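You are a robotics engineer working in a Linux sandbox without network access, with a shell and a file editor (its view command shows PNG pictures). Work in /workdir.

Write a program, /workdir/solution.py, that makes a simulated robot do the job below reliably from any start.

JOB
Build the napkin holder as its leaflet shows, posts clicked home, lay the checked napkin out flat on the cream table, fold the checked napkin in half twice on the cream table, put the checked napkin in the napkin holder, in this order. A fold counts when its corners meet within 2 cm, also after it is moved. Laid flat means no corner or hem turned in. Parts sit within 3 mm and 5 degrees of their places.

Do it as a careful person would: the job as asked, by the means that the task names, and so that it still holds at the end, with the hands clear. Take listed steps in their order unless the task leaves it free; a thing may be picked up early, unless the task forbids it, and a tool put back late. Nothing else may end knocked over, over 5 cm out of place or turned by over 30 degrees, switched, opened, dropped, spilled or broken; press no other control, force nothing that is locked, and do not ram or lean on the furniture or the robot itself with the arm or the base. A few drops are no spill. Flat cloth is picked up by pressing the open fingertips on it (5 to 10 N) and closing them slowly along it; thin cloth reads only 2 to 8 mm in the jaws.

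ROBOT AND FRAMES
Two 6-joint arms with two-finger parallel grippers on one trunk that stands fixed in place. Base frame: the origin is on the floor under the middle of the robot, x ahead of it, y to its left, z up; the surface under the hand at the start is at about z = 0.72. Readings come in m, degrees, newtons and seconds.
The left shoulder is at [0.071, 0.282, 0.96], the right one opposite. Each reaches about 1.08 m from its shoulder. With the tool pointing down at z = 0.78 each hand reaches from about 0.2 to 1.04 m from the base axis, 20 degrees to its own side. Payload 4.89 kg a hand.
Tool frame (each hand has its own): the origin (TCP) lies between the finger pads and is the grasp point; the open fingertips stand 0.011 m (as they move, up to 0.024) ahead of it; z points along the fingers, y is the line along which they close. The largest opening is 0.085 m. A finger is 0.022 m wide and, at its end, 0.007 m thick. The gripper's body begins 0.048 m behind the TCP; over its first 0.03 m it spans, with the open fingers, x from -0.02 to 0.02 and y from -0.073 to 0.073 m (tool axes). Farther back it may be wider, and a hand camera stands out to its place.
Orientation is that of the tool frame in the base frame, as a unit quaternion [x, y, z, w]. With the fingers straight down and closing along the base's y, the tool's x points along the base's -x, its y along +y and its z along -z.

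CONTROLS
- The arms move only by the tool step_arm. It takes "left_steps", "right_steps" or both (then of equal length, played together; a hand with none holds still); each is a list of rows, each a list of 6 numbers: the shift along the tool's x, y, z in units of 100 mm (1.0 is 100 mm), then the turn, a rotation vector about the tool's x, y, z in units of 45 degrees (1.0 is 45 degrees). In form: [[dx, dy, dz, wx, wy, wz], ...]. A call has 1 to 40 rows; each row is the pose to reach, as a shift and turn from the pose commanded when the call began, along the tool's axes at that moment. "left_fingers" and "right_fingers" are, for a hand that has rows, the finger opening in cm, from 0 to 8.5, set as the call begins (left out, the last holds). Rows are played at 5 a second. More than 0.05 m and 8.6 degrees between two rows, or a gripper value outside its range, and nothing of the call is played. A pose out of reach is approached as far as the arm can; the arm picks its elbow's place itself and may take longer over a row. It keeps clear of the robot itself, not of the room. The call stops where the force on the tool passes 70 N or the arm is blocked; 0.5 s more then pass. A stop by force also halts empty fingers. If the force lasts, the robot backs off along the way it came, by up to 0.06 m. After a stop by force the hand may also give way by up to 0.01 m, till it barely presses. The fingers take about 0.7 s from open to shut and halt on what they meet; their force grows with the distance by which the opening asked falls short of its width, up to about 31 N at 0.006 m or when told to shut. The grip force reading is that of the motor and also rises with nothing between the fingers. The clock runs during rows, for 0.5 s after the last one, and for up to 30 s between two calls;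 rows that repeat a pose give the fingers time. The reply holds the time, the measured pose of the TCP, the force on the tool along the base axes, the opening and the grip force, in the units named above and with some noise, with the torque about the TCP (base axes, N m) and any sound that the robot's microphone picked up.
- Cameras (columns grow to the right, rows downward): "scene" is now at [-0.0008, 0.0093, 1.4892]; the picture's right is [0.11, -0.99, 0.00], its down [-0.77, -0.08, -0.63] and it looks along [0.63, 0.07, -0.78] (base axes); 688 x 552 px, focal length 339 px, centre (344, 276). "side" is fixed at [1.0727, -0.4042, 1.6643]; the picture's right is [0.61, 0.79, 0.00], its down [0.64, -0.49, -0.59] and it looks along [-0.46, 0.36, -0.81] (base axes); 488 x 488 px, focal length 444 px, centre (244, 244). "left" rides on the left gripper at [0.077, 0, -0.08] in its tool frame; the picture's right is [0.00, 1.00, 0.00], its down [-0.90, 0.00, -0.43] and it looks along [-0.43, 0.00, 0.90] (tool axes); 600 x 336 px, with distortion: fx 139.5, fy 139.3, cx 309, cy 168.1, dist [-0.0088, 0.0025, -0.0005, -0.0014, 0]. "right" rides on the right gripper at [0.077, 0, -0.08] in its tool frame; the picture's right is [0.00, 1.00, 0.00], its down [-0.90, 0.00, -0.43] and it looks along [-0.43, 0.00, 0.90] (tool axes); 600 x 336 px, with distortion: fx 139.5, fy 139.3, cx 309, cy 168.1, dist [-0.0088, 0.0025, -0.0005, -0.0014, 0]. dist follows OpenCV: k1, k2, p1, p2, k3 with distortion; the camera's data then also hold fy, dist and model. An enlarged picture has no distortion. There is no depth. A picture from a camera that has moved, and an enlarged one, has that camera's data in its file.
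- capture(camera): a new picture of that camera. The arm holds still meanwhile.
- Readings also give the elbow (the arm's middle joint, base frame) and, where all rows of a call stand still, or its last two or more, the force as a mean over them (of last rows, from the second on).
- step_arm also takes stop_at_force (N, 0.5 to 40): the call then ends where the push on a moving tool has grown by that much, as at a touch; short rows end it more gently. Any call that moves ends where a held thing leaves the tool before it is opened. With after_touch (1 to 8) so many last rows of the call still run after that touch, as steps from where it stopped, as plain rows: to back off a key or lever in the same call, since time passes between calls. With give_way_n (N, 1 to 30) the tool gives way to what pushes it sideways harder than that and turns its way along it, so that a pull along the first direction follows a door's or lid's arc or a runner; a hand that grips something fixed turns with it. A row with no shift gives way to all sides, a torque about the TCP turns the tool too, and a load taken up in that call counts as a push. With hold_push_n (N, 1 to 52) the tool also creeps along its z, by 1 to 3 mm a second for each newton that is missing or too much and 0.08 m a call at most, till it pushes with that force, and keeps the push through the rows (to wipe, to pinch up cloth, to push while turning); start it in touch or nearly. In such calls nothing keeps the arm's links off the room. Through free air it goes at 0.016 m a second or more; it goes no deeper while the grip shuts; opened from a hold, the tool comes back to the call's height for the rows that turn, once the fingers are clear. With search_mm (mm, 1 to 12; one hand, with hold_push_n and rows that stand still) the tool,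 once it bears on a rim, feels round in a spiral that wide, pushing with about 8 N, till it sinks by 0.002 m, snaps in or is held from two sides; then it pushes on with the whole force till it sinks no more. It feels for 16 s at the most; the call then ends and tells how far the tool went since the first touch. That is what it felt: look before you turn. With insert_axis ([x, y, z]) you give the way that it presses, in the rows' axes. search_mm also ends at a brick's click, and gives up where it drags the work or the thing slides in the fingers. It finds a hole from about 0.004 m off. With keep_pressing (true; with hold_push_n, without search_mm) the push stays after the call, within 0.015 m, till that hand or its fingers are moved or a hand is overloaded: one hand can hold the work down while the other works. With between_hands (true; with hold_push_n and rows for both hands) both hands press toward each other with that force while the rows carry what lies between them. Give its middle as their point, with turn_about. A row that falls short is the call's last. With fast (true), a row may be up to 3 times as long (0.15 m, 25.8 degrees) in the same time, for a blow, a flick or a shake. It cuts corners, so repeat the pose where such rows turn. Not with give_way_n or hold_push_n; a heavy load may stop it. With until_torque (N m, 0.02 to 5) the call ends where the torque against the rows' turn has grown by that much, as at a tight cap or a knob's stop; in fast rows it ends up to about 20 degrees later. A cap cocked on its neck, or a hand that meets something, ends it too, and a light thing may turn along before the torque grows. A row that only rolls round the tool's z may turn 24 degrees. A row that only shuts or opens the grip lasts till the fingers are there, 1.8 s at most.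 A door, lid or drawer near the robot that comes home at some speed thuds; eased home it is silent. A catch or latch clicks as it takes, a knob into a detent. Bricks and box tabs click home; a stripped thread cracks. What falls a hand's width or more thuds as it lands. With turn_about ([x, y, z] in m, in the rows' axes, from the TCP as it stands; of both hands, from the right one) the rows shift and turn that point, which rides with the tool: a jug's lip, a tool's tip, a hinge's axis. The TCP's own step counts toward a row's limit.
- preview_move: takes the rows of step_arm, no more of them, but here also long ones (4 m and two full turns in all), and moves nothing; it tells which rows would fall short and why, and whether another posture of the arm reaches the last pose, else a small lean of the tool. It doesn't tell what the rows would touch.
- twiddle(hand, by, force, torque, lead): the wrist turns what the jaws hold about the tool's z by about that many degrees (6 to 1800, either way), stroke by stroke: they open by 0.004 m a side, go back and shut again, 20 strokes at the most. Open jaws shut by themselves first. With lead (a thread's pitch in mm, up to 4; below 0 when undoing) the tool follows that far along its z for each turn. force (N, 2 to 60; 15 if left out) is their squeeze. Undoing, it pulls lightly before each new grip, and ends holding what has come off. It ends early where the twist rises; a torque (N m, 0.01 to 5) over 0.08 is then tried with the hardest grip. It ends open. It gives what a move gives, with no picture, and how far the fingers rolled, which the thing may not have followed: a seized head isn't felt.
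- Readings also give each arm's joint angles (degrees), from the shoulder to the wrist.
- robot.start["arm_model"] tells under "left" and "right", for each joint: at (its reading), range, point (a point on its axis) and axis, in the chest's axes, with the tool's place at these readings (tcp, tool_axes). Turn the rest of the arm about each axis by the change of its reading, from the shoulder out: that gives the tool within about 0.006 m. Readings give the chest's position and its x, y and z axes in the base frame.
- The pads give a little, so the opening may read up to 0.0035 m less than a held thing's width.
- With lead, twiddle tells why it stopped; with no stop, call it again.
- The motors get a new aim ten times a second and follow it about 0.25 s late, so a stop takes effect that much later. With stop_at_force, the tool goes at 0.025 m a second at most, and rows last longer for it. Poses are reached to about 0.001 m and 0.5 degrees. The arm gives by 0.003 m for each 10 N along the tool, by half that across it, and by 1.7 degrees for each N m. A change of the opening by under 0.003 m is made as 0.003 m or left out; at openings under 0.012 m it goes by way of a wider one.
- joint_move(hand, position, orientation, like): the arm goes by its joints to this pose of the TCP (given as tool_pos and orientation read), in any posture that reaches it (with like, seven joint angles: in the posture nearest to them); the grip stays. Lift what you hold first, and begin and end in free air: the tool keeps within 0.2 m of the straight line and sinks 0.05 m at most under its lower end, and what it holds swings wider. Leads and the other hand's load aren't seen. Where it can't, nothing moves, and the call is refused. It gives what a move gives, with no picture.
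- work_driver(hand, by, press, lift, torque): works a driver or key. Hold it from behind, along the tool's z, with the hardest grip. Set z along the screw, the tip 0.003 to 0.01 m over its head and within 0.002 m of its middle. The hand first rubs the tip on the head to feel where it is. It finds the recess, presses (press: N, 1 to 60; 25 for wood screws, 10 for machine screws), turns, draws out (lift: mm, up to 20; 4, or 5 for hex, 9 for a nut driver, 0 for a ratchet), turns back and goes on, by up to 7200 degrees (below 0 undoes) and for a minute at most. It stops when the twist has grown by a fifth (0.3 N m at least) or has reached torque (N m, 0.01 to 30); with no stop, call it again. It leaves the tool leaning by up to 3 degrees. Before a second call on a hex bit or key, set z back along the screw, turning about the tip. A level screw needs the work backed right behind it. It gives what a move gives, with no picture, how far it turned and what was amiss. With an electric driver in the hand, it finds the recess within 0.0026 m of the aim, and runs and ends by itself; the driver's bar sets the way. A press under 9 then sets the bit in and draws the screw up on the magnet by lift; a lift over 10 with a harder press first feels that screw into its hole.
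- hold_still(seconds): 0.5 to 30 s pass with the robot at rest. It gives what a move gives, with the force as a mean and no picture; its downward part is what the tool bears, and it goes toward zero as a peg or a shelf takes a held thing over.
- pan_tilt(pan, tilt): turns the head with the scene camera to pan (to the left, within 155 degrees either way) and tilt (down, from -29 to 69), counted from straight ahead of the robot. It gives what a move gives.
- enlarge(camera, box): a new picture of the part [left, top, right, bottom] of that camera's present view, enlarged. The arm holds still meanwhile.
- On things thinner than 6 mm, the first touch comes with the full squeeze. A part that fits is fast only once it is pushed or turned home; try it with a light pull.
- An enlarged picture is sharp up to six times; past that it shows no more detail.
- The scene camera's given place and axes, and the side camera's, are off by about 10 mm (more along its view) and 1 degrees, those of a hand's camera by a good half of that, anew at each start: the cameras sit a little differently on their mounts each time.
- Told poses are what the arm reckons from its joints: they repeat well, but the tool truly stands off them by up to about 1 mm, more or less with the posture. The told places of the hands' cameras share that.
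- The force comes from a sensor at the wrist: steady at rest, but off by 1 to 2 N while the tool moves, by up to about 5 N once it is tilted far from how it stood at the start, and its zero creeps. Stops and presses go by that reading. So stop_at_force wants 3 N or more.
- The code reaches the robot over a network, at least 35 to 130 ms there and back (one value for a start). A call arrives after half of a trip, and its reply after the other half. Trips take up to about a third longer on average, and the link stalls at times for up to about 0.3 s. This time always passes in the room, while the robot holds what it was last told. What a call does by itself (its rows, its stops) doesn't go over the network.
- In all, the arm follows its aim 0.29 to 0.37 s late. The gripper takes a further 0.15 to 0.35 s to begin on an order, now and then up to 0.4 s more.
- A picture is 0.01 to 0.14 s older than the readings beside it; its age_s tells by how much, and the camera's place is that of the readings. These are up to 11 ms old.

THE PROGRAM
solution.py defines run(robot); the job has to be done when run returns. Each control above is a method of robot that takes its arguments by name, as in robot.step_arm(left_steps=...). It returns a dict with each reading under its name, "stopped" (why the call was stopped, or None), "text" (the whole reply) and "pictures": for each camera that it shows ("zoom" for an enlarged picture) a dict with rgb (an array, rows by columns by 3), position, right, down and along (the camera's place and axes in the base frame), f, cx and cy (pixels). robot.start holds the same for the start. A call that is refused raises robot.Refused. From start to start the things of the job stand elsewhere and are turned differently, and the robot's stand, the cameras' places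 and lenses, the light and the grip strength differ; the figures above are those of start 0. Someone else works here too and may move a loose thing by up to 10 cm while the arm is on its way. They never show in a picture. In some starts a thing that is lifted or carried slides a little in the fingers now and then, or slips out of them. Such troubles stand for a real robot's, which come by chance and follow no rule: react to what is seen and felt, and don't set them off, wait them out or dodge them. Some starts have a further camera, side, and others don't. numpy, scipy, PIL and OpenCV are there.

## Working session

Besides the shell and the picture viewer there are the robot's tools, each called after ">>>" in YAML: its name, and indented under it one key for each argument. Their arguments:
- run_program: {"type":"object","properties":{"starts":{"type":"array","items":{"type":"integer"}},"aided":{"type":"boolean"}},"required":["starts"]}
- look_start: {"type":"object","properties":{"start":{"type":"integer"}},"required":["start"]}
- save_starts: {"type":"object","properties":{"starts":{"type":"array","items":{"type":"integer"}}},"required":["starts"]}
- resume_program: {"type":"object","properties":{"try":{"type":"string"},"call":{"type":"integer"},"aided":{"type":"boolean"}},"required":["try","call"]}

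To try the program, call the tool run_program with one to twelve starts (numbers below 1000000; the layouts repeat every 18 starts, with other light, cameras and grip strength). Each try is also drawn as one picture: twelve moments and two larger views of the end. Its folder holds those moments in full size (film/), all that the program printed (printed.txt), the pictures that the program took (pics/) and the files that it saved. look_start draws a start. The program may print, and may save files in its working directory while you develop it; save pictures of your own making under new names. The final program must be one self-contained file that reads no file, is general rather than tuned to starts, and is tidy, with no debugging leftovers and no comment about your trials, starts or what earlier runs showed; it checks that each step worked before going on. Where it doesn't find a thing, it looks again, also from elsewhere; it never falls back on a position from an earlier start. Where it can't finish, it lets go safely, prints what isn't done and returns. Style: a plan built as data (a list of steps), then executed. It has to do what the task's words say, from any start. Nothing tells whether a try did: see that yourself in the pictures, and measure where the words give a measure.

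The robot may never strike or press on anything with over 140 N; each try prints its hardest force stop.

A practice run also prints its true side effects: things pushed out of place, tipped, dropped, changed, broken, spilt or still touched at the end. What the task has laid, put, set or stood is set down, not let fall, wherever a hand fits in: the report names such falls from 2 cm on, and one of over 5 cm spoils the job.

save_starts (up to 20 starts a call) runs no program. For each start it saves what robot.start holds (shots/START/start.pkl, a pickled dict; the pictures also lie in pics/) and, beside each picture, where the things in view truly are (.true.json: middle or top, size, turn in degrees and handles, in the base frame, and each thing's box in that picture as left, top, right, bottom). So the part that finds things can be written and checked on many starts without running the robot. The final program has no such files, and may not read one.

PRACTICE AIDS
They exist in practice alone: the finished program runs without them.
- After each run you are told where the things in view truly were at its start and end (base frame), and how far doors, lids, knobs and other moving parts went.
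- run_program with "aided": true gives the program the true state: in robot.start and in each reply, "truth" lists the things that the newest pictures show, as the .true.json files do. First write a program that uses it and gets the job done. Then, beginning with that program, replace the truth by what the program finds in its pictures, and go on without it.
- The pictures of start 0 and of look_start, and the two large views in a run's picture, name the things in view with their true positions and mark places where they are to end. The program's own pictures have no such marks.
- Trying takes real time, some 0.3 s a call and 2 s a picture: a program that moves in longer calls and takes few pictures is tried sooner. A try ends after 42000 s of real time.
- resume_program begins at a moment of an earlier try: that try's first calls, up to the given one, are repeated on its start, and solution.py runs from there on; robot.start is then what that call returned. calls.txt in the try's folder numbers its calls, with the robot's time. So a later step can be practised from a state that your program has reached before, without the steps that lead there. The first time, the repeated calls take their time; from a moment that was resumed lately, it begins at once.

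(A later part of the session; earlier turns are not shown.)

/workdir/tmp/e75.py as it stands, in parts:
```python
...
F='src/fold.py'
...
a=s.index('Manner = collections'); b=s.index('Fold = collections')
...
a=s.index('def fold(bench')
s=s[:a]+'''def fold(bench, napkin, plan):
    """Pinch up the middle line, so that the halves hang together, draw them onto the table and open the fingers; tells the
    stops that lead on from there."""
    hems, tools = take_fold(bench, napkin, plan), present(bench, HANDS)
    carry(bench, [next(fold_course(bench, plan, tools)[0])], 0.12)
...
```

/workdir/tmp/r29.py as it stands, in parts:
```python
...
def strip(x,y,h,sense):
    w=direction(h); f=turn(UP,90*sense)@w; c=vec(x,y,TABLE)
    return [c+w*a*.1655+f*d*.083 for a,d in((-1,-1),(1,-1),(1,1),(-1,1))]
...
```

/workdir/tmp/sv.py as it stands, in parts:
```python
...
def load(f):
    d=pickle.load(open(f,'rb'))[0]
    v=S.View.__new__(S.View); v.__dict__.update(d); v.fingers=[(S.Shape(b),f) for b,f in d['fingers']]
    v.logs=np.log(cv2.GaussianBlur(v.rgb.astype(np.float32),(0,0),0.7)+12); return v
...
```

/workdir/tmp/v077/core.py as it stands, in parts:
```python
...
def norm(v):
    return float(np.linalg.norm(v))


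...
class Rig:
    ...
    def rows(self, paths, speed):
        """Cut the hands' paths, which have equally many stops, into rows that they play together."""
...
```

```bash
cd /workdir; for d in runs/077_*; do echo "== $d"; grep -h ">> " $d/log.txt | awk '/STEP fold the napkin in half again/{p=1} /STEP slide the holder/{p=0} p' | grep "pinch\|RESULT\|TROUBLE\|weak\|DEBUGFAIL\|cloth\|STEP fold" | cut -c7-125; done
```

```text
== runs/077_start144
STEP fold the napkin in half again 2862
pinch [(0.0024, 16.7), (0.0024, 18.5)]
pinch [(0.0024, 27.9), (0.0024, 28.0)]
cloth 104 #712 a=0.256 box=0.171x0.169 open=0.25 top=0.751  d=[8, 9, 6, 5, 4, 12] z=[14, 15, 18, 13]
RESULT 106 across 6 rise 7 true 12 xy 12 z [1, 2, 5, 0]
RESULT 108 across 8 rise 7 true 13 xy 13 z [2, 2, 5, 0]
== runs/077_start145
STEP fold the napkin in half again 1787
pinch [(0.0017, 42.9), (0.0021, 42.7)]
pinch [(0.0017, 42.6), (0.0021, 26.4)]
pinch [(0.0017, 40.1), (0.0021, 29.4)]
weak [(0.0021, 6.4)]
weak [(0.0021, 7.2)]
pinch [(0.0017, 41.9), (0.0021, 43.1)]
cloth 89 #582 a=0.345 box=0.261x0.204 open=0.31 top=0.804  d=[248, 12, 212, 83, 237, 224] z=[34, 13, 13, 51]
TROUBLE the napkin does not lie neatly in the holder
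== runs/077_start146
STEP fold the napkin in half again 3766
pinch [(0.002, 39.3), (0.0023, 41.7)]
weak [(0.0031, 13.2)]
weak [(0.0031, 13.5)]
pinch [(0.002, 41.8), (0.0027, 40.0)]
cloth 118 #974 a=0.257 box=0.174x0.168 open=0.25 top=0.761  d=[5, 11, 15, 13, 15, 14] z=[22, 22, 13, 13]
RESULT 120 across 1 rise 10 true 15 xy 15 z [9, 9, 0, 0]
RESULT 122 across 7 rise 9 true 16 xy 15 z [8, 8, 0, 0]
== runs/077_start147
STEP fold the napkin in half again 1964
pinch [(0.002, 34.9), (0.0017, 34.6)]
pinch [(0.002, 17.5), (0.0017, 30.6)]
pinch [(0.002, 19.5), (0.002, 23.3)]
pinch [(0.002, 34.8), (0.0017, 34.8)]
cloth 86 #601 a=0.352 box=0.291x0.191 open=0.32 top=0.799  d=[232, 54, 205, 18, 200, 238] z=[28, 49, 71, 20]
TROUBLE the napkin does not lie neatly in the holder
== runs/077_start148
STEP fold the napkin in half again 3448
weak [(0.0024, 10.8)]
weak [(0.0024, 11.2)]
pinch [(0.0024, 28.0), (0.0027, 19.1)]
pinch [(0.0024, 27.7), (0.0024, 27.8)]
cloth 100 #871 a=0.266 box=0.174x0.172 open=0.26 top=0.755  d=[15, 14, 27, 26, 16, 23] z=[13, 13, 26, 15]
RESULT 102 across 4 rise 15 true 27 xy 25 z [0, 0, 13, 2]
RESULT 104 across 2 rise 12 true 25 xy 24 z [0, 0, 10, 2]
== runs/077_start149
STEP fold the napkin in half again 1908
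pinch [(0.0015, 28.4), (0.0024, 35.6)]
pinch [(0.0015, 38.9), (0.002, 38.7)]
cloth 91 #579 a=0.262 box=0.172x0.170 open=0.26 top=0.753  d=[2, 13, 21, 16, 14, 16] z=[13, 15, 16, 13]
RESULT 93 across 16 rise 2 true 21 xy 21 z [0, 2, 3, 0]
TROUBLE once more
STEP fold the napkin in half again 3979
pinch [(0.0015, 39.0), (0.002, 15.6)]
pinch [(0.002, 38.4), (0.002, 19.1)]
pinch [(0.002, 36.7), (0.0024, 38.8)]
weak [(0.0032, 4.9)]
weak [(0.0032, 5.5)]
pinch [(0.0028, 37.1), (0.0024, 38.5)]
cloth 112 #972 a=0.264 box=0.174x0.172 open=0.26 top=0.759  d=[11, 11, 22, 13, 15, 11] z=[21, 13, 15, 13]
RESULT 114 across 18 rise 10 true 22 xy 21 z [8, 0, 2, 0]
TROUBLE the napkin's corners do not meet
== runs/077_start150
STEP fold the napkin in half again 1875
weak [(0.002, 13.0)]
weak [(0.002, 12.6)]
pinch [(0.002, 24.8), (0.0023, 27.0)]
pinch [(0.002, 27.1), (0.002, 27.0)]
cloth 85 #535 a=0.267 box=0.180x0.174 open=0.27 top=0.754  d=[13, 8, 46, 35, 13, 42] z=[23, 13, 20, 14]
RESULT 87 across 47 rise 9 true 46 xy 46 z [10, 0, 7, 1]
TROUBLE the napkin's corners do not meet
== runs/077_start151
STEP fold the napkin in half again 3375
pinch [(0.0023, 22.6), (0.0027, 23.1)]
pinch [(0.0023, 31.8), (0.0023, 32.0)]
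cloth 97 #798 a=0.264 box=0.174x0.170 open=0.26 top=0.749  d=[8, 4, 7, 3, 6, 9] z=[14, 14, 17, 13]
RESULT 99 across 1 rise 5 true 9 xy 9 z [1, 1, 4, 0]
== runs/077_start152
STEP fold the napkin in half again 1681
weak [(0.0024, 10.1)]
weak [(0.0024, 10.0)]
pinch [(0.002, 21.6), (0.002, 24.7)]
pinch [(0.002, 28.3), (0.0024, 17.8)]
weak [(0.0036, 3.1)]
weak [(0.0036, 2.7)]
pinch [(0.0024, 27.9), (0.0024, 27.8)]
cloth 79 #516 a=0.265 box=0.173x0.171 open=0.26 top=0.757  d=[19, 1, 4, 17, 19, 4] z=[13, 13, 14, 16]
RESULT 81 across 18 rise 4 true 19 xy 19 z [0, 0, 1, 3]
TROUBLE the napkin's corners do not meet
STEP fold the napkin in half again 3828
weak [(0.002, 12.8)]
weak [(0.002, 13.8)]
pinch [(0.002, 17.8), (0.002, 26.0)]
pinch [(0.002, 23.2), (0.002, 24.0)]
pinch [(0.002, 17.7), (0.002, 15.4)]
pinch [(0.0016, 27.7), (0.002, 27.5)]
cloth 99 #841 a=0.348 box=0.234x0.230 open=0.32 top=0.799 CUT d=[3, 203, 97, 112, 203, 111] z=[15, 13, 62, 62]
cloth 100 #843 a=0.342 box=0.243x0.231 open=0.32 top=0.799  d=[3, 203, 97, 112, 203, 111] z=[15, 13, 62, 62]
TROUBLE the napkin does not lie neatly in the holder
== runs/077_start153
STEP fold the napkin in half again 1854
pinch [(0.0021, 34.0), (0.0032, 29.7)]
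pinch [(0.0025, 34.1), (0.0029, 33.5)]
cloth 85 #552 a=0.257 box=0.171x0.170 open=0.25 top=0.753  d=[2, 12, 8, 4, 10, 5] z=[18, 18, 13, 14]
RESULT 87 across 12 rise 5 true 12 xy 11 z [5, 5, 0, 1]
TROUBLE once more
STEP fold the napkin in half again 3831
pinch [(0.0025, 33.6), (0.0021, 32.5)]
pinch [(0.0029, 28.1), (0.0029, 30.9)]
pinch [(0.0025, 33.7), (0.0025, 33.6)]
cloth 104 #911 a=0.263 box=0.170x0.170 open=0.26 top=0.754  d=[15, 17, 10, 5, 10, 17] z=[20, 21, 13, 15]
RESULT 106 across 10 rise 10 true 17 xy 16 z [7, 8, 0, 2]
RESULT 108 across 9 rise 8 true 19 xy 18 z [4, 6, 0, 1]
== runs/077_start154
STEP fold the napkin in half again 1888
pinch [(0.0016, 36.4), (0.0019, 40.0)]
pinch [(0.0019, 39.4), (0.0029, 40.0)]
weak [(0.0032, 7.7)]
weak [(0.0032, 8.3)]
pinch [(0.0016, 40.1), (0.0029, 40.1)]
cloth 89 #570 a=0.271 box=0.189x0.169 open=0.27 top=0.759  d=[6, 36, 29, 6, 33, 9] z=[17, 21, 18, 16]
TROUBLE the napkin does not lie neatly in the holder
== runs/077_start155
STEP fold the napkin in half again 1963
pinch [(0.0024, 28.4), (0.002, 17.8)]
pinch [(0.0024, 24.9), (0.002, 29.6)]
pinch [(0.0024, 27.1), (0.0024, 23.4)]
pinch [(0.0024, 30.2), (0.0024, 30.9)]
cloth 88 #622 a=0.259 box=0.170x0.170 open=0.26 top=0.756  d=[6, 5, 8, 11, 4, 5] z=[13, 15, 16, 18]
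RESULT 90 across 2 rise 6 true 11 xy 9 z [0, 2, 3, 5]
TROUBLE once more
STEP fold the napkin in half again 3731
pinch [(0.002, 30.8), (0.002, 21.9)]
pinch [(0.002, 24.8), (0.002, 23.0)]
pinch [(0.002, 30.9), (0.002, 24.1)]
pinch [(0.0015, 31.0), (0.0015, 31.0)]
cloth 107 #920 a=0.342 box=0.229x0.224 open=0.31 top=0.808  d=[119, 172, 15, 207, 221, 160] z=[70, 66, 17, 16]
TROUBLE the napkin does not lie neatly in the holder
```

```bash
cd /workdir; cat tmp/f2d.py; python3 tmp/f2d.py 077 | cut -c1-220
```

```text
"fold-2 pinch details"
import sys,re,glob,numpy as np,pickle
for run in sys.argv[1:]:
  for d in sorted(glob.glob(f'runs/{run}*')):
    on=False
    for l in open(d+'/log.txt'):
        if l.startswith('#'):
            if on and 'hold_push' in l: last=l
            continue
        l=l[6:].strip()
        if l.startswith('cloth') and not on: k=int(l.split()[1])
        if l.startswith('STEP'): on='half again' in l; cen=[]; weak=''
        if not on: continue
        if l.startswith('fold'): tools=eval(l[5:])
        if l.startswith('centred'): cen.append((None if l.split()[2]=='None' else round(1000*float(l.split()[2]),1),float(l.split()[3])))
        if l.startswith('pinch'): pin=eval(l[6:])
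        if l.startswith('weak'): weak+='w'
        m=re.match(r'shut o \S+ (\[\[.*?\]\])',l)
        if m:
            on=False
            s=pickle.load(open(f'{d}/d{k:03d}_state.pk','rb')); c0=np.array(s['truth']['own_corners'])*1000; c1=np.array(eval(m[1])); hem=s['more']['hems'][0]
            A=np.linalg.norm(c0[0]-c0[1])>200; pairs=((0,1),(3,2)) if A else ((1,2),(0,3))
            P={h:np.array(eval(v))*1000 for h,v in re.findall(r'\| ([lr]) (\[[^\]]*\])',last)}; O=dict(re.findall(r'\| ([lr]) .*? o=(\S+ g=\S+)',last)); F=dict(re.findall(r'\| ([lr]) .*? F(\[.*?\])',last))
            o=0 if hem[1]>0 else 1; p=np.array(tools[o][1])*1000
            print(d[-3:],'A' if A else 'B','open',tools[o][0],'tilt',tools[o][3],tools[1-o][3],'edge-p',[int(round((c0[list(q)].mean(0)[:2]-p)@hem[:2])) for q in pairs],
                  'moves',[[int(round((c1[i]-c0[i])[0])) for i in q] for q in pairs],'o',pin[o][0],pin[1-o][0],weak,'cen',cen[o],cen[1-o],O['lr'[o]],F['lr'[o]])
144 A open r tilt 8 0 edge-p [4, 16] moves [[-16, 18], [-15, 21]] o 0.0024 0.0024  cen (-5.9, 0.3) (-5.1, 0.3) 0.0079 g=2.2 [-0.6, -0.8, 12.7]
145 B open r tilt 8 0 edge-p [23, 6] moves [[26, -13], [19, -8]] o 0.0021 0.0017  cen (4.7, -0.64) (2.5, -0.64) 0.0076 g=0.1 [0.1, -0.1, 13.4]
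146 B open r tilt 8 0 edge-p [20, 19] moves [[22, -18], [22, -15]] o 0.0023 0.002  cen (4.1, -0.52) (2.3, -0.52) 0.0059 g=5.2 [3.2, -1.5, 13.5]
147 B open r tilt 8 0 edge-p [22, 22] moves [[4, 26], [-14, 26]] o 0.002 0.002  cen (0.8, 0.55) (-4.4, 0.55) 0.0081 g=4.1 [-1.0, 2.8, 14.1]
148 B open l tilt 8 0 edge-p [17, 7] moves [[-20, 16], [-20, 13]] o 0.0024 0.0027 ww cen (-5.6, 0.41) (-2.0, 0.41) 0.0092 g=10.2 [-2.8, 1.0, 16.4]
149 A open r tilt 8 0 edge-p [14, 14] moves [[-15, 17], [-14, 17]] o 0.0024 0.0015  cen (-2.6, 0.62) (-3.7, 0.62) 0.0064 g=3.4 [-2.1, 0.6, 14.1]
149 A open r tilt 8 0 edge-p [23, 22] moves [[24, -38], [20, -33]] o 0.0024 0.002  cen (0.1, -0.45) (3.2, -0.45) 0.0052 g=4.0 [-0.3, -0.4, 14.2]
150 A open r tilt 8 0 edge-p [20, 16] moves [[16, -21], [15, -19]] o 0.0023 0.002 ww cen (4.4, -0.5) (2.7, -0.5) 0.0068 g=4.9 [-0.1, 1.4, 13.5]
151 A open r tilt 8 0 edge-p [16, 14] moves [[-21, 14], [-22, 21]] o 0.0027 0.0023  cen (-1.4, 0.43) (1.4, 0.43) 0.0076 g=0.0 [0.3, 0.5, 14.2]
152 B open r tilt 8 0 edge-p [12, 22] moves [[-12, 9], [-32, 14]] o 0.0024 0.002 ww cen (-4.0, 0.37) (-2.8, 0.37) 0.008 g=1.3 [-2.3, 0.4, 15.1]
152 A open r tilt 0 8 edge-p [16, 17] moves [[15, -18], [8, -16]] o 0.002 0.002 ww cen (1.4, -0.43) (2.5, -0.43) 0.008 g=2.4 [-1.5, 0.8, 14.3]
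153 B open r tilt 8 0 edge-p [19, 19] moves [[16, -16], [15, -15]] o 0.0032 0.0021  cen (0.2, -0.56) (3.7, -0.56) 0.0072 g=2.0 [-3.3, 0.2, 15.5]
153 B open r tilt 0 8 edge-p [2, 6] moves [[17, -14], [18, -15]] o 0.0029 0.0029  cen (1.4, -0.57) (3.4, -0.57) 0.0068 g=2.4 [0.5, 0.1, 13.8]
154 B open r tilt 8 0 edge-p [20, 20] moves [[17, -41], [17, -23]] o 0.0029 0.0019  cen (4.7, -0.78) (4.0, -0.78) 0.0053 g=2.6 [-2.8, -1.1, 14.1]
155 B open r tilt 8 0 edge-p [20, 25] moves [[-8, 25], [-19, 22]] o 0.0024 0.0024  cen (2.8, 0.52) (-1.4, 0.52) 0.0071 g=1.6 [1.0, 1.2, 13.3]
155 A open r tilt 8 0 edge-p [18, 18] moves [[-11, 21], [-15, 20]] o 0.002 0.002  cen (-1.0, 0.57) (-4.4, 0.57) 0.0069 g=1.5 [2.6, 1.1, 14.3]
```

```bash
cd /workdir; ls runs/077_*/s*_thin.jpg | wc -l; python3 - <<'EOF'
import glob,cv2,numpy as np,re
ims=[]
for d in sorted(glob.glob('runs/077_*')):
    on=False; first=False
    for l in open(d+'/log.txt'):
        if l.startswith('#'): n=int(l.split()[0][1:]); continue
        l=l[6:]
        if l.startswith('STEP'): on='half again' in l; first=True
        if on and l.startswith('pinch'): p=[x[0] for x in eval(l[6:])]
        if on and first and (l.startswith('thin') or l.startswith('shut')):
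            h='l' if d.endswith('148') else 'r'
            f=glob.glob(f'{d}/s{n:03d}{h}_*.jpg')
            if f:
                first=False; im=cv2.imread(f[0]); im=im[60:300,90:390]; im=cv2.resize(im,None,fx=1.5,fy=1.5); cv2.putText(im,f'{d[-3:]} {n} {l[:4]} {p}',(3,16),0,.55,(0,0,255),2); ims.append(im)
while len(ims)%4: ims.append(ims[0]*0)
cv2.imwrite('tmp/a.png',np.vstack([np.hstack(ims[i:i+4]) for i in range(0,len(ims),4)]))
EOF
```

```text
15
```

View /workdir/tmp/a.png

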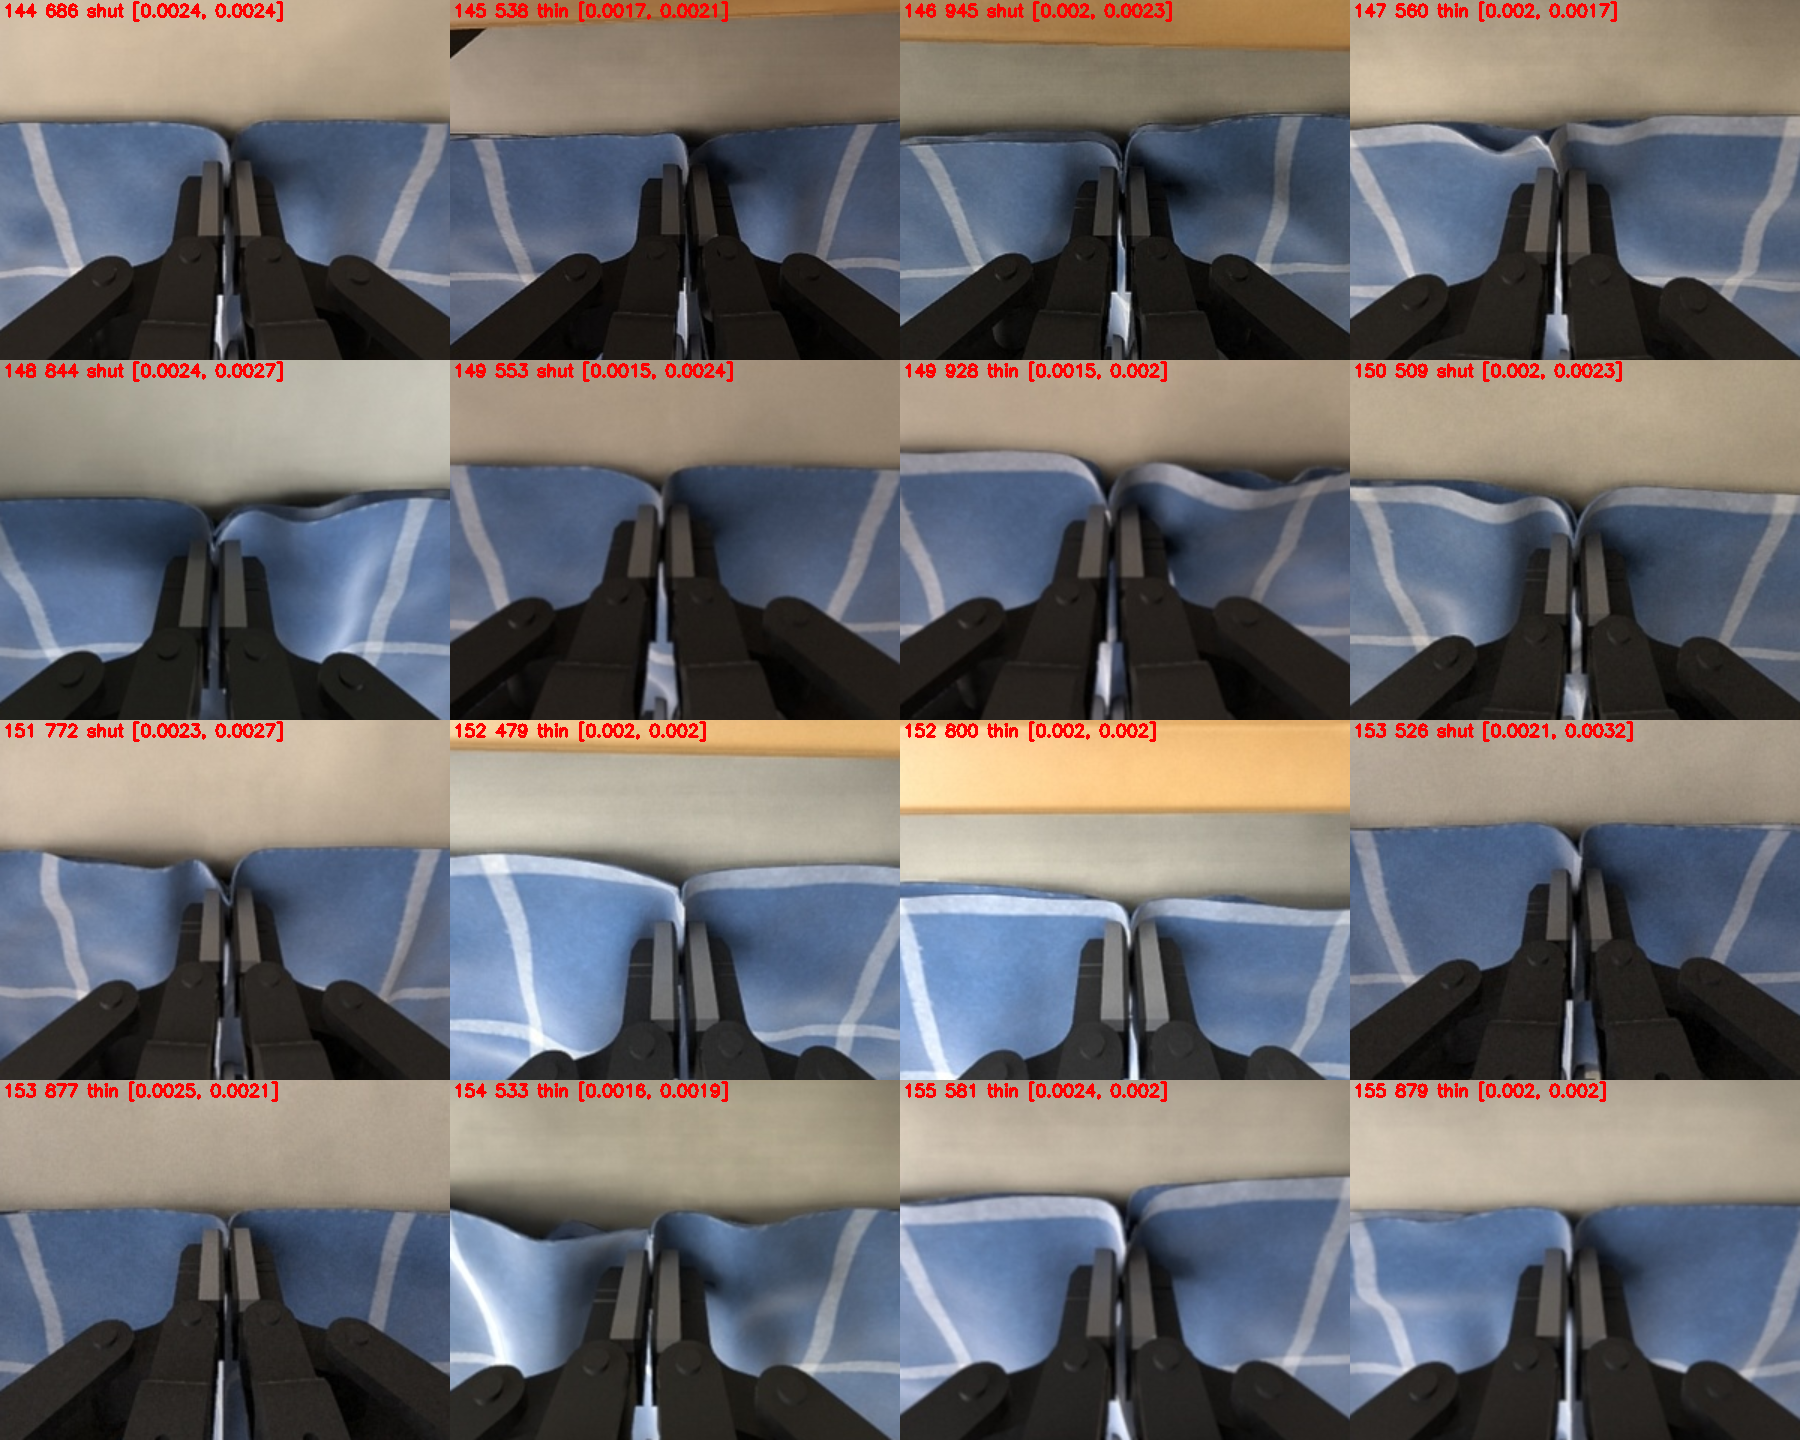

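```bash
cd /workdir; cat > tmp/f2g.py <<'EOF'
import sys,re,glob,numpy as np,pickle
for run in sys.argv[1:]:
  for d in sorted(glob.glob(f'runs/{run}*')):
    on=False
    for l in open(d+'/log.txt'):
        if l.startswith('#'):
            if on and 'step_arm' in l and ('hold_push' in l or rows):
                for h,p,f,o in re.findall(r'\| ([lr]) (\[[^\]]*\]) F(\[.*?\]) o=(\S+)',l):
                    if h==H: rows.append('%.1f/%.0f/%.1f'%(1000*(eval(p)[2]-.74),eval(f)[2],1000*float(o)))
            continue
        l=l[6:].strip()
        if l.startswith('cloth') and not on: k=int(l.split()[1])
        if l.startswith('STEP'):
            on='half again' in l; rows=[]
            if on:
                s=pickle.load(open(f'{d}/d{k:03d}_state.pk','rb')); c0=np.array(s['truth']['own_corners'])*1000; hem=s['more']['hems'][0]; H='l' if hem[1]>0 else 'r'
                A=np.linalg.norm(c0[0]-c0[1])>200; pairs=((0,1),(3,2)) if A else ((1,2),(0,3))
                u=c0[pairs[0][1]]-c0[pairs[0][0]]; u[2]=0; u/=np.linalg.norm(u); u*=np.sign(u[0])
        if not on: continue
        if l.startswith('pinch'): pin=[x[0] for x in eval(l[6:])][::1 if H=='l' else -1]
        m=re.match(r'(shut|thin) o \S+ (\[\[.*?\]\])',l)
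        if m:
            on=m[1]=='thin'; c1=np.array(eval(m[2]))
            print(d[-3:],'AB'[not A],pin,'shear %2.0f'%((c0[list(pairs[0])].mean(0)-c0[list(pairs[1])].mean(0))@u),[[int(round((c1[i]-c0[i])[:2]@u[:2])) for i in q] for q in pairs],' '.join(rows[:6])); rows=[]
EOF
python3 tmp/f2g.py 077 076
```

```text
144 A [0.0024, 0.0024] shear -3 [[-16, 19], [-15, 21]] 5.3/13/38.9 6.7/13/7.9 6.5/13/2.4 8.5/1/2.4 8.5/1/2.4
145 B [0.0021, 0.0017] shear 10 [[21, -15], [16, -10]] 5.3/14/38.4 7.1/16/5.7 6.8/15/2.1 7.5/-0/2.1 7.5/-0/2.1
145 B [0.0021, 0.0017] shear 10 [[24, -13], [18, -8]] 6.6/15/2.1 5.2/14/38.9 6.9/15/8.0 6.8/14/2.1 7.3/0/2.1 7.4/0/2.1
145 B [0.0021, 0.0017] shear 10 [[26, -13], [19, -8]] 6.8/14/2.1 4.8/14/38.9 6.9/13/7.6 6.9/14/2.1 7.9/-0/2.1 8.1/-1/2.1
146 B [0.0023, 0.002] shear  3 [[22, -18], [22, -15]] 4.1/14/38.6 6.0/14/5.9 6.0/13/5.9 6.3/3/2.3 6.3/3/2.3
147 B [0.0017, 0.002] shear -7 [[-1, 9], [-15, 18]] 5.0/13/38.4 6.4/14/4.8 6.4/14/4.8 8.2/0/1.7 8.3/0/1.7
147 B [0.0017, 0.002] shear -7 [[2, 19], [-13, 20]] 6.3/15/1.7 3.9/14/39.2 6.5/14/6.4 6.4/14/1.7 8.0/0/1.7 8.4/0/1.7
147 B [0.002, 0.002] shear -7 [[4, 26], [-14, 26]] 6.3/14/1.7 3.9/8/38.9 6.2/14/8.1 6.2/14/8.1 7.8/1/2.0 7.8/1/2.0
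148 B [0.0024, 0.0027] shear -12 [[-20, 16], [-20, 13]] 5.0/14/38.9 6.8/16/9.2 6.7/13/2.7 7.8/0/2.4 7.8/0/2.4 7.8/0/2.4
149 A [0.0024, 0.0015] shear  2 [[-15, 17], [-14, 17]] 5.1/15/38.4 6.6/14/6.4 6.5/16/2.4 7.6/-1/2.4 7.7/-1/2.4
149 A [0.002, 0.0015] shear -8 [[27, -18], [18, -16]] 5.0/13/38.8 6.3/15/9.2 6.4/14/2.0 6.8/0/2.0 6.9/-0/2.0
149 A [0.002, 0.002] shear -8 [[23, -36], [16, -24]] 6.4/13/2.0 4.0/9/38.8 6.1/16/8.4 6.1/13/2.4 6.7/0/2.0 6.7/-0/2.0
149 A [0.0024, 0.002] shear -8 [[24, -38], [20, -34]] 6.2/13/2.0 4.1/13/39.2 6.0/14/5.2 6.0/12/2.4 6.8/-0/2.4 6.9/-0/2.4
150 A [0.0023, 0.002] shear  7 [[16, -21], [15, -19]] 4.6/13/38.3 6.1/14/6.8 6.1/14/6.8 6.6/-0/2.3 6.6/-0/2.3
151 A [0.0027, 0.0023] shear  8 [[-21, 14], [-22, 21]] 4.9/13/38.4 6.3/14/7.6 6.2/14/2.7 7.5/0/2.7 7.6/-0/2.7
152 B [0.002, 0.002] shear  2 [[-9, 12], [-25, 17]] 5.2/13/38.8 6.8/15/9.2 6.8/15/3.2 8.2/1/2.4 8.2/1/2.4 8.2/1/2.4
152 B [0.0024, 0.002] shear  2 [[-12, 10], [-33, 15]] 6.8/13/2.0 4.8/13/39.2 6.8/15/8.0 6.6/15/2.4 8.6/0/2.4 8.5/1/2.4
152 A [0.002, 0.002] shear -3 [[14, -15], [12, -13]] 4.2/13/38.8 5.9/14/8.4 5.7/14/2.0 6.8/0/2.0 7.0/0/2.0 7.0/0/2.0
152 A [0.002, 0.002] shear -3 [[14, -17], [8, -15]] 5.8/15/2.0 3.8/13/39.2 5.8/14/6.8 5.8/12/2.0 6.5/1/2.0 6.6/0/2.0
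152 A [0.002, 0.002] shear -3 [[15, -18], [8, -16]] 5.7/15/2.0 3.9/14/39.2 5.8/14/8.0 5.6/14/2.0 6.9/0/2.0 7.1/0/2.0
153 B [0.0032, 0.0021] shear -2 [[16, -16], [15, -15]] 5.1/12/38.4 6.4/16/7.2 6.3/7/3.2 8.2/1/3.2 8.4/1/3.2
153 B [0.0021, 0.0025] shear  7 [[16, -15], [17, -15]] 4.1/15/38.4 5.9/14/6.1 5.8/18/2.1 11.3/1/2.1 11.5/1/2.1
153 B [0.0029, 0.0029] shear  7 [[17, -14], [18, -15]] 6.1/13/2.1 4.1/14/38.8 5.6/14/6.8 5.6/8/2.9 7.7/0/2.9 8.0/1/2.9
154 B [0.0019, 0.0016] shear  1 [[19, -36], [19, -12]] 5.6/14/38.4 7.2/14/5.3 7.2/14/5.3 8.2/0/1.9 8.2/0/1.9
154 B [0.0029, 0.0019] shear  1 [[17, -41], [17, -23]] 7.0/14/1.9 4.8/16/38.9 6.9/14/5.3 6.8/13/2.9 7.4/1/2.9 7.5/1/2.9
155 B [0.002, 0.0024] shear -8 [[-5, 19], [-16, 21]] 5.0/14/38.8 6.6/14/8.0 6.5/14/2.0 7.3/1/2.0 7.4/1/2.0
155 B [0.002, 0.0024] shear -8 [[-7, 25], [-18, 22]] 6.5/15/2.0 4.5/13/39.2 6.5/15/6.4 6.5/12/2.4 7.3/2/2.0 7.4/2/2.0
155 B [0.0024, 0.0024] shear -8 [[-8, 25], [-19, 22]] 6.9/14/2.0 4.5/14/39.2 6.5/13/7.1 6.5/15/2.4 7.5/1/2.4 7.8/1/2.4
155 A [0.002, 0.002] shear  3 [[-16, 18], [-16, 18]] 5.4/14/38.4 7.2/13/7.1 6.9/12/2.0 7.2/1/2.0 7.3/1/2.0
155 A [0.002, 0.002] shear  3 [[-14, 20], [-14, 18]] 6.6/14/2.0 5.0/14/39.2 7.1/14/7.1 6.9/15/2.0 7.6/1/2.0 8.0/1/2.0
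155 A [0.002, 0.002] shear  3 [[-11, 21], [-15, 20]] 6.8/13/2.0 5.0/14/39.2 6.8/14/6.9 6.7/12/2.0 6.9/2/2.0 7.1/2/2.0
132 B [0.0024, 0.0024] shear  1 [[17, -16], [17, -13]] 5.1/12/38.8 6.8/14/7.7 8.0/1/6.8 8.0/1/2.4
133 B [0.0024, 0.0016] shear -6 [[26, -13], [25, -10]] 5.5/14/38.4 7.3/14/6.8 9.2/-0/7.2 9.4/-0/2.4
134 B [0.0023, 0.0023] shear  1 [[-15, 15], [-15, 15]] 4.7/13/37.4 6.1/15/8.2 8.5/-1/8.2 8.7/-0/2.3
135 A [0.002, 0.0015] shear -8 [[17, -10], [18, -4]] 5.0/12/38.5 6.7/15/8.5 8.9/0/8.0 9.0/0/2.0
136 A [0.002, 0.0029] shear  7 [[10, -8], [15, -13]] 4.4/14/38.9 6.1/15/8.4 6.9/-1/7.2 7.0/-1/2.0
136 A [0.0023, 0.0029] shear  1 [[15, -14], [15, -14]] 5.1/14/39.1 7.1/15/8.1 7.4/1/7.5 7.7/0/2.3
137 A [0.0019, 0.0028] shear -9 [[15, -14], [10, -3]] 5.3/14/38.7 6.1/14/7.1 6.8/3/7.1 6.7/2/1.9
138 B [0.0025, 0.0021] shear 11 [[19, -14], [20, -13]] 5.4/14/38.4 7.0/15/6.8 7.8/-0/7.6 8.0/0/2.5
140 A [0.0019, 0.0019] shear  2 [[-17, 16], [-8, 12]] 5.0/13/38.4 6.6/14/6.7 8.1/0/6.0 8.1/0/1.9
140 A [0.0017, 0.0017] shear -1 [[-13, 15], [-13, 15]] 4.7/14/38.9 6.7/14/7.9 8.9/-0/6.7 14.9/-1/6.7 15.0/-1/1.7
141 A [0.0027, 0.0021] shear -1 [[16, -15], [16, -16]] 4.4/13/38.0 6.0/13/7.1 6.5/1/6.3 6.6/1/2.7
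141 A [0.0027, 0.0027] shear -4 [[-13, 15], [-14, 15]] 3.8/13/38.4 5.3/14/8.0 6.0/0/7.1 6.2/-0/2.7
142 B [0.0029, 0.0029] shear  0 [[-14, 15], [-16, 15]] 4.5/14/38.7 5.7/14/4.7 6.5/0/3.6 6.5/0/2.9
142 B [0.0023, 0.0021] shear  1 [[-14, 16], [-15, 16]] 5.5/14/38.0 6.6/15/6.8 7.5/1/5.7 7.7/1/2.3
143 B [0.0019, 0.0029] shear  1 [[18, -14], [17, -14]] 4.3/13/38.4 6.1/14/7.9 6.6/0/7.6 6.8/0/1.9
```

```bash
cd /workdir; python3 tmp/fs.py 077 | grep -v "loose\|thin\|   in " | cut -c1-220
```

```text
077_start144 half again
   shut #685  ( 146   -4   1) (-151   12   1) (-144   -4   3) ( 148   -4   9)
   hang #689  (   0  -75  35) (  -6  -71  33) ( -18  -80  41) (  12  -82  39)
   down #692  (-166  -77   3) (-168  -72   2) (-163  -80   7) (-152  -83   1)
077_start144 put the
   shut #698  (-166  -77   3) (-169  -72   2) (-163  -80   7) (-152  -84   1)
   hang #701  (  -5  -84  69) ( -18  -76  69) ( -33  -84  77) (   7  -85  72)
077_start145 half again
   shut #552  (-156   17   5) (-140   -9   2) ( 150   -4   3) ( 146   -5   1)
   hang #556  ( -32   46   3) (  -6  -83  39) (  13  -67  38) (  65   32   1)
   down #559  (-203   90   4) (-156  -84   2) (-157  -60   1) (-126   48   1)
077_start145 put the
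   shut #568  (-201   94   5) (-156  -85   2) (-157  -59   1) (-124   48   1)
   hang #571  ( -18  105  12) ( -20 -112  66) ( -13 -107  67) (  51  115  32)
077_start146 half again
   shut #944  (-148   -7   7) (-144   -8   7) ( 146    7  12) ( 147    8   7)
   hang #948  ( -19  -70  37) ( -13  -89  47) (  19  -80  48) (  13  -80  44)
   down #951  (-156  -80   8) (-150  -89   9) (-135  -85   1) (-148  -80   1)
077_start146 put the
   shut #960  (-154  -84   9) (-144  -95   7) (-136  -85   1) (-150  -80   1)
   hang #963  ( -10  -92  73) (  -8  -98  81) (  17  -91  79) (  16  -84  75)
077_start147 half again
   shut #574  ( 144    8   1) ( 156   14   1) (-154  -10   2) (-146  -12   1)
   hang #578  (   8  -82  38) (  47   17   1) ( -14   -5   5) (   8  -65  40)
   down #581  (-155  -91   3) (-150   30   0) (-196    0   1) (-159  -76   1)
077_start147 put the
   shut #587  (-155  -91   3) (-150   30   0) (-197    0   1) (-159  -76   1)
   hang #590  ( -28 -114  68) (  19  119  28) (  36  107  45) ( -27 -112  69)
077_start148 half again
   shut #844  ( 148    2   2) ( 142    3   2) (-152    7  12) (-138  -12   1)
   hang #848  (   6   83  33) (  14   87  46) (  -9   89  39) (   5   65  47)
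   down #851  (-160   84   1) (-133   90   6) (-166   83   9) (-152   64   2)
077_start148 put the
   shut #857  (-160   84   1) (-133   90   6) (-162   86   9) (-151   65   2)
   hang #860  (   3   92  64) (  22   87  78) ( -18   97  76) (   1   74  82)
077_start149 half again
   shut #552  ( 152    3   1) (-151   -5   1) (-149    5   2) ( 147   -3   6)
   hang #556  (   6  -77  35) (  -4  -81  33) (  -5  -66  41) (  15  -83  43)
   down #559  (-165  -80   1) (-165  -86   2) (-159  -73   4) (-152  -89   1)
077_start149 put the
   shut #565  (-165  -80   1) (-165  -85   2) (-160  -72   4) (-152  -89   1)
   hang #568  (  -2  -77  56) ( -10  -74  58) ( -10  -62  65) (   8  -79  64)
077_start149 half again
   shut #942  (-139    6   8) ( 131   -6   9) ( 144   -8   1) (-135    8   1)
   hang #946  ( -12  -90  38) (  18  -74  38) (   2  -90  44) (  -3  -76  37)
   down #949  (-164  -84   8) (-154  -72   1) (-152  -83   1) (-163  -74   1)
077_start149 put the
   shut #958  (-163  -82   9) (-154  -72   1) (-153  -83   2) (-163  -73   1)
   hang #961  ( -12  -85  71) (  12  -75  69) (  -8  -97  79) (  -5  -72  69)
077_start150 half again
   shut #508  (-141    4  13) ( 148   -8   6) ( 146   -8   1) (-152   11   1)
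   hang #512  ( -11  -84  49) (  19  -90  45) (   9  -94  46) (   2  -58  24)
   down #515  (-158  -83  13) (-158  -94   1) (-155  -95   8) (-180  -58   1)
077_start150 put the
   shut #521  (-157  -83  13) (-158  -94   1) (-155  -95   8) (-180  -59   1)
   hang #524  ( -24  -83  75) (   5  -93  73) ( -17  -96  77) ( -12  -58  53)
077_start151 half again
   shut #771  ( 150   -1   1) (-144    1   1) (-144   -1   4) ( 139    2  14)
   hang #775  (   8  -83  39) (   7  -75  39) (   3  -83  44) (  23  -79  48)
   down #778  (-163  -80   1) (-164  -77   2) (-162  -81   2) (-161  -81   1)
077_start151 put the
   shut #784  (-164  -80   1) (-166  -77   2) (-164  -81   3) (-162  -81   1)
   hang #787  (  -4  -86  69) (  -5  -78  72) (  -7  -82  74) (  11  -77  70)
077_start152 half again
   shut #486  ( 139  -12   1) ( 157   12   1) (-148    2   1) (-148   -3   4)
   hang #490  (  11  -77  46) (   4  -60  37) (  -9  -68  36) ( -13  -87  50)
   down #493  (-153  -81   1) (-167  -59   1) (-166  -70   1) (-163  -80   3)
077_start152 put the
   shut #502  (-153  -81   1) (-167  -59   1) (-165  -70   1) (-162  -78   4)
   hang #505  (   9  -87  73) (   0  -72  66) ( -10  -72  68) ( -15  -79  71)
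077_start152 half again
   shut #814  (-149    2   1) ( 148   -1   5) ( 153   -6   1) (-153    4   1)
   hang #818  (  -4  -73  35) (   9  -71  36) (  60   20   1) ( -64   44   1)
   down #821  (-165  -75   4) (-165  -71   1) (-117   71   1) (-195   36   5)
077_start152 put the
   shut #827  (-166  -74   4) (-165  -70   1) (-117   72   1) (-196   37   5)
   hang #830  (  -6  -74  64) (   4  -71  65) (  19  126   1) ( -17   58   1)
077_start153 half again
   shut #525  (-150   -1   1) (-150    1   2) ( 148    0  16) ( 152    1  12)
   hang #529  ( -18  -74  36) ( -17  -79  38) (  12  -78  40) (   9  -72  37)
   down #532  (-168  -75   2) (-169  -74   3) (-159  -75   1) (-168  -71   1)
077_start153 put the
   shut #538  (-168  -74   2) (-169  -73   3) (-158  -74   1) (-168  -70   1)
   hang #541  ( -14  -66  59) ( -13  -72  60) (  11  -73  65) (   5  -67  59)
077_start153 half again
   shut #884  (-152   -6   2) (-137    2   2) ( 144    4  17) ( 146    0  13)
   hang #888  ( -13  -69  36) (  -8  -64  53) (  28  -71  39) (  20  -54  37)
   down #891  (-165  -69   5) (-160  -68   8) (-157  -76   1) (-168  -66   3)
077_start153 put the
   shut #897  (-165  -69   5) (-160  -68   8) (-158  -75   1) (-168  -66   3)
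   hang #900  ( -18  -73  66) ( -14  -69  81) (   8  -78  69) (   2  -70  66)
077_start154 half again
   shut #540  (-143    5   5) (-138    3   7) ( 131  -10   1) ( 151    1   1)
   hang #544  ( -14  -79  33) ( -19  -81  37) (   6 -100  72) (   8  -75  40)
   down #547  (-160  -85   3) (-160  -82   7) (-114 -107   4) (-154  -76   2)
077_start154 put the
   shut #556  (-159  -86   3) (-159  -83   6) (-113 -108   5) (-154  -77   2)
   hang #559  ( -17  -87  67) ( -21  -88  71) ( -18 -102  93) ( -14  -86  74)
077_start155 half again
   shut #595  ( 145    0   9) ( 150    7   1) (-150   -3   1) (-144   -5   2)
   hang #599  (  23  -92  43) (  10  -87  42) (  -5  -98  45) (  -5  -88  41)
   down #602  (-144  -96   1) (-152  -87   2) (-152  -97   2) (-154  -91   4)
077_start155 put the
   shut #608  (-144  -96   1) (-152  -88   2) (-152  -98   2) (-154  -92   4)
   hang #611  (  20  -96  70) (  14  -90  72) (   3  -99  74) (   2  -91  71)
077_start155 half again
   shut #893  ( 154    6   1) (-150   -6   1) (-150   -5   4) ( 144    4   1)
   hang #897  (  63   25   1) ( -54   33   1) (  -5  -77  36) (   9  -82  42)
   down #900  (-190   29 -52) (-210   54 -30) (-163  -77   8) (-161  -79   7)
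077_start155 put the
   shut #906  (-188   29 -53) (-207   54 -34) (-164  -76   7) (-161  -79   7)
   hang #909  (  64  101  37) (  -7   97  16) ( -30 -102  56) ( -27  -95  60)
```

```bash
cd /workdir; python3 - <<'EOF'
import glob,cv2,numpy as np,re
ims=[]
for d in sorted(glob.glob('runs/077_*')):
    on=False; first=False
    for l in open(d+'/log.txt'):
        if l.startswith('#'): n=int(l.split()[0][1:]); continue
        l=l[6:]
        if l.startswith('STEP'): on='half again' in l; first=True
        if on and l.startswith('pinch'): p=[x[0] for x in eval(l[6:])]
        if on and first and (l.startswith('hang')):
            h='l' if d.endswith('148') else 'r'
            f=glob.glob(f'{d}/s{n:03d}{h}_*.jpg')
            if f:
                first=False; im=cv2.imread(f[0]); im=im[20:300,65:415]; im=cv2.resize(im,None,fx=1.3,fy=1.3); cv2.putText(im,f'{d[-3:]} {n} {l[:4]} {p}',(3,16),0,.55,(0,0,255),2); ims.append(im)
while len(ims)%4: ims.append(ims[0]*0)
cv2.imwrite('tmp/a.png',np.vstack([np.hstack(ims[i:i+4]) for i in range(0,len(ims),4)]))
EOF
```

```text
(no output)
```

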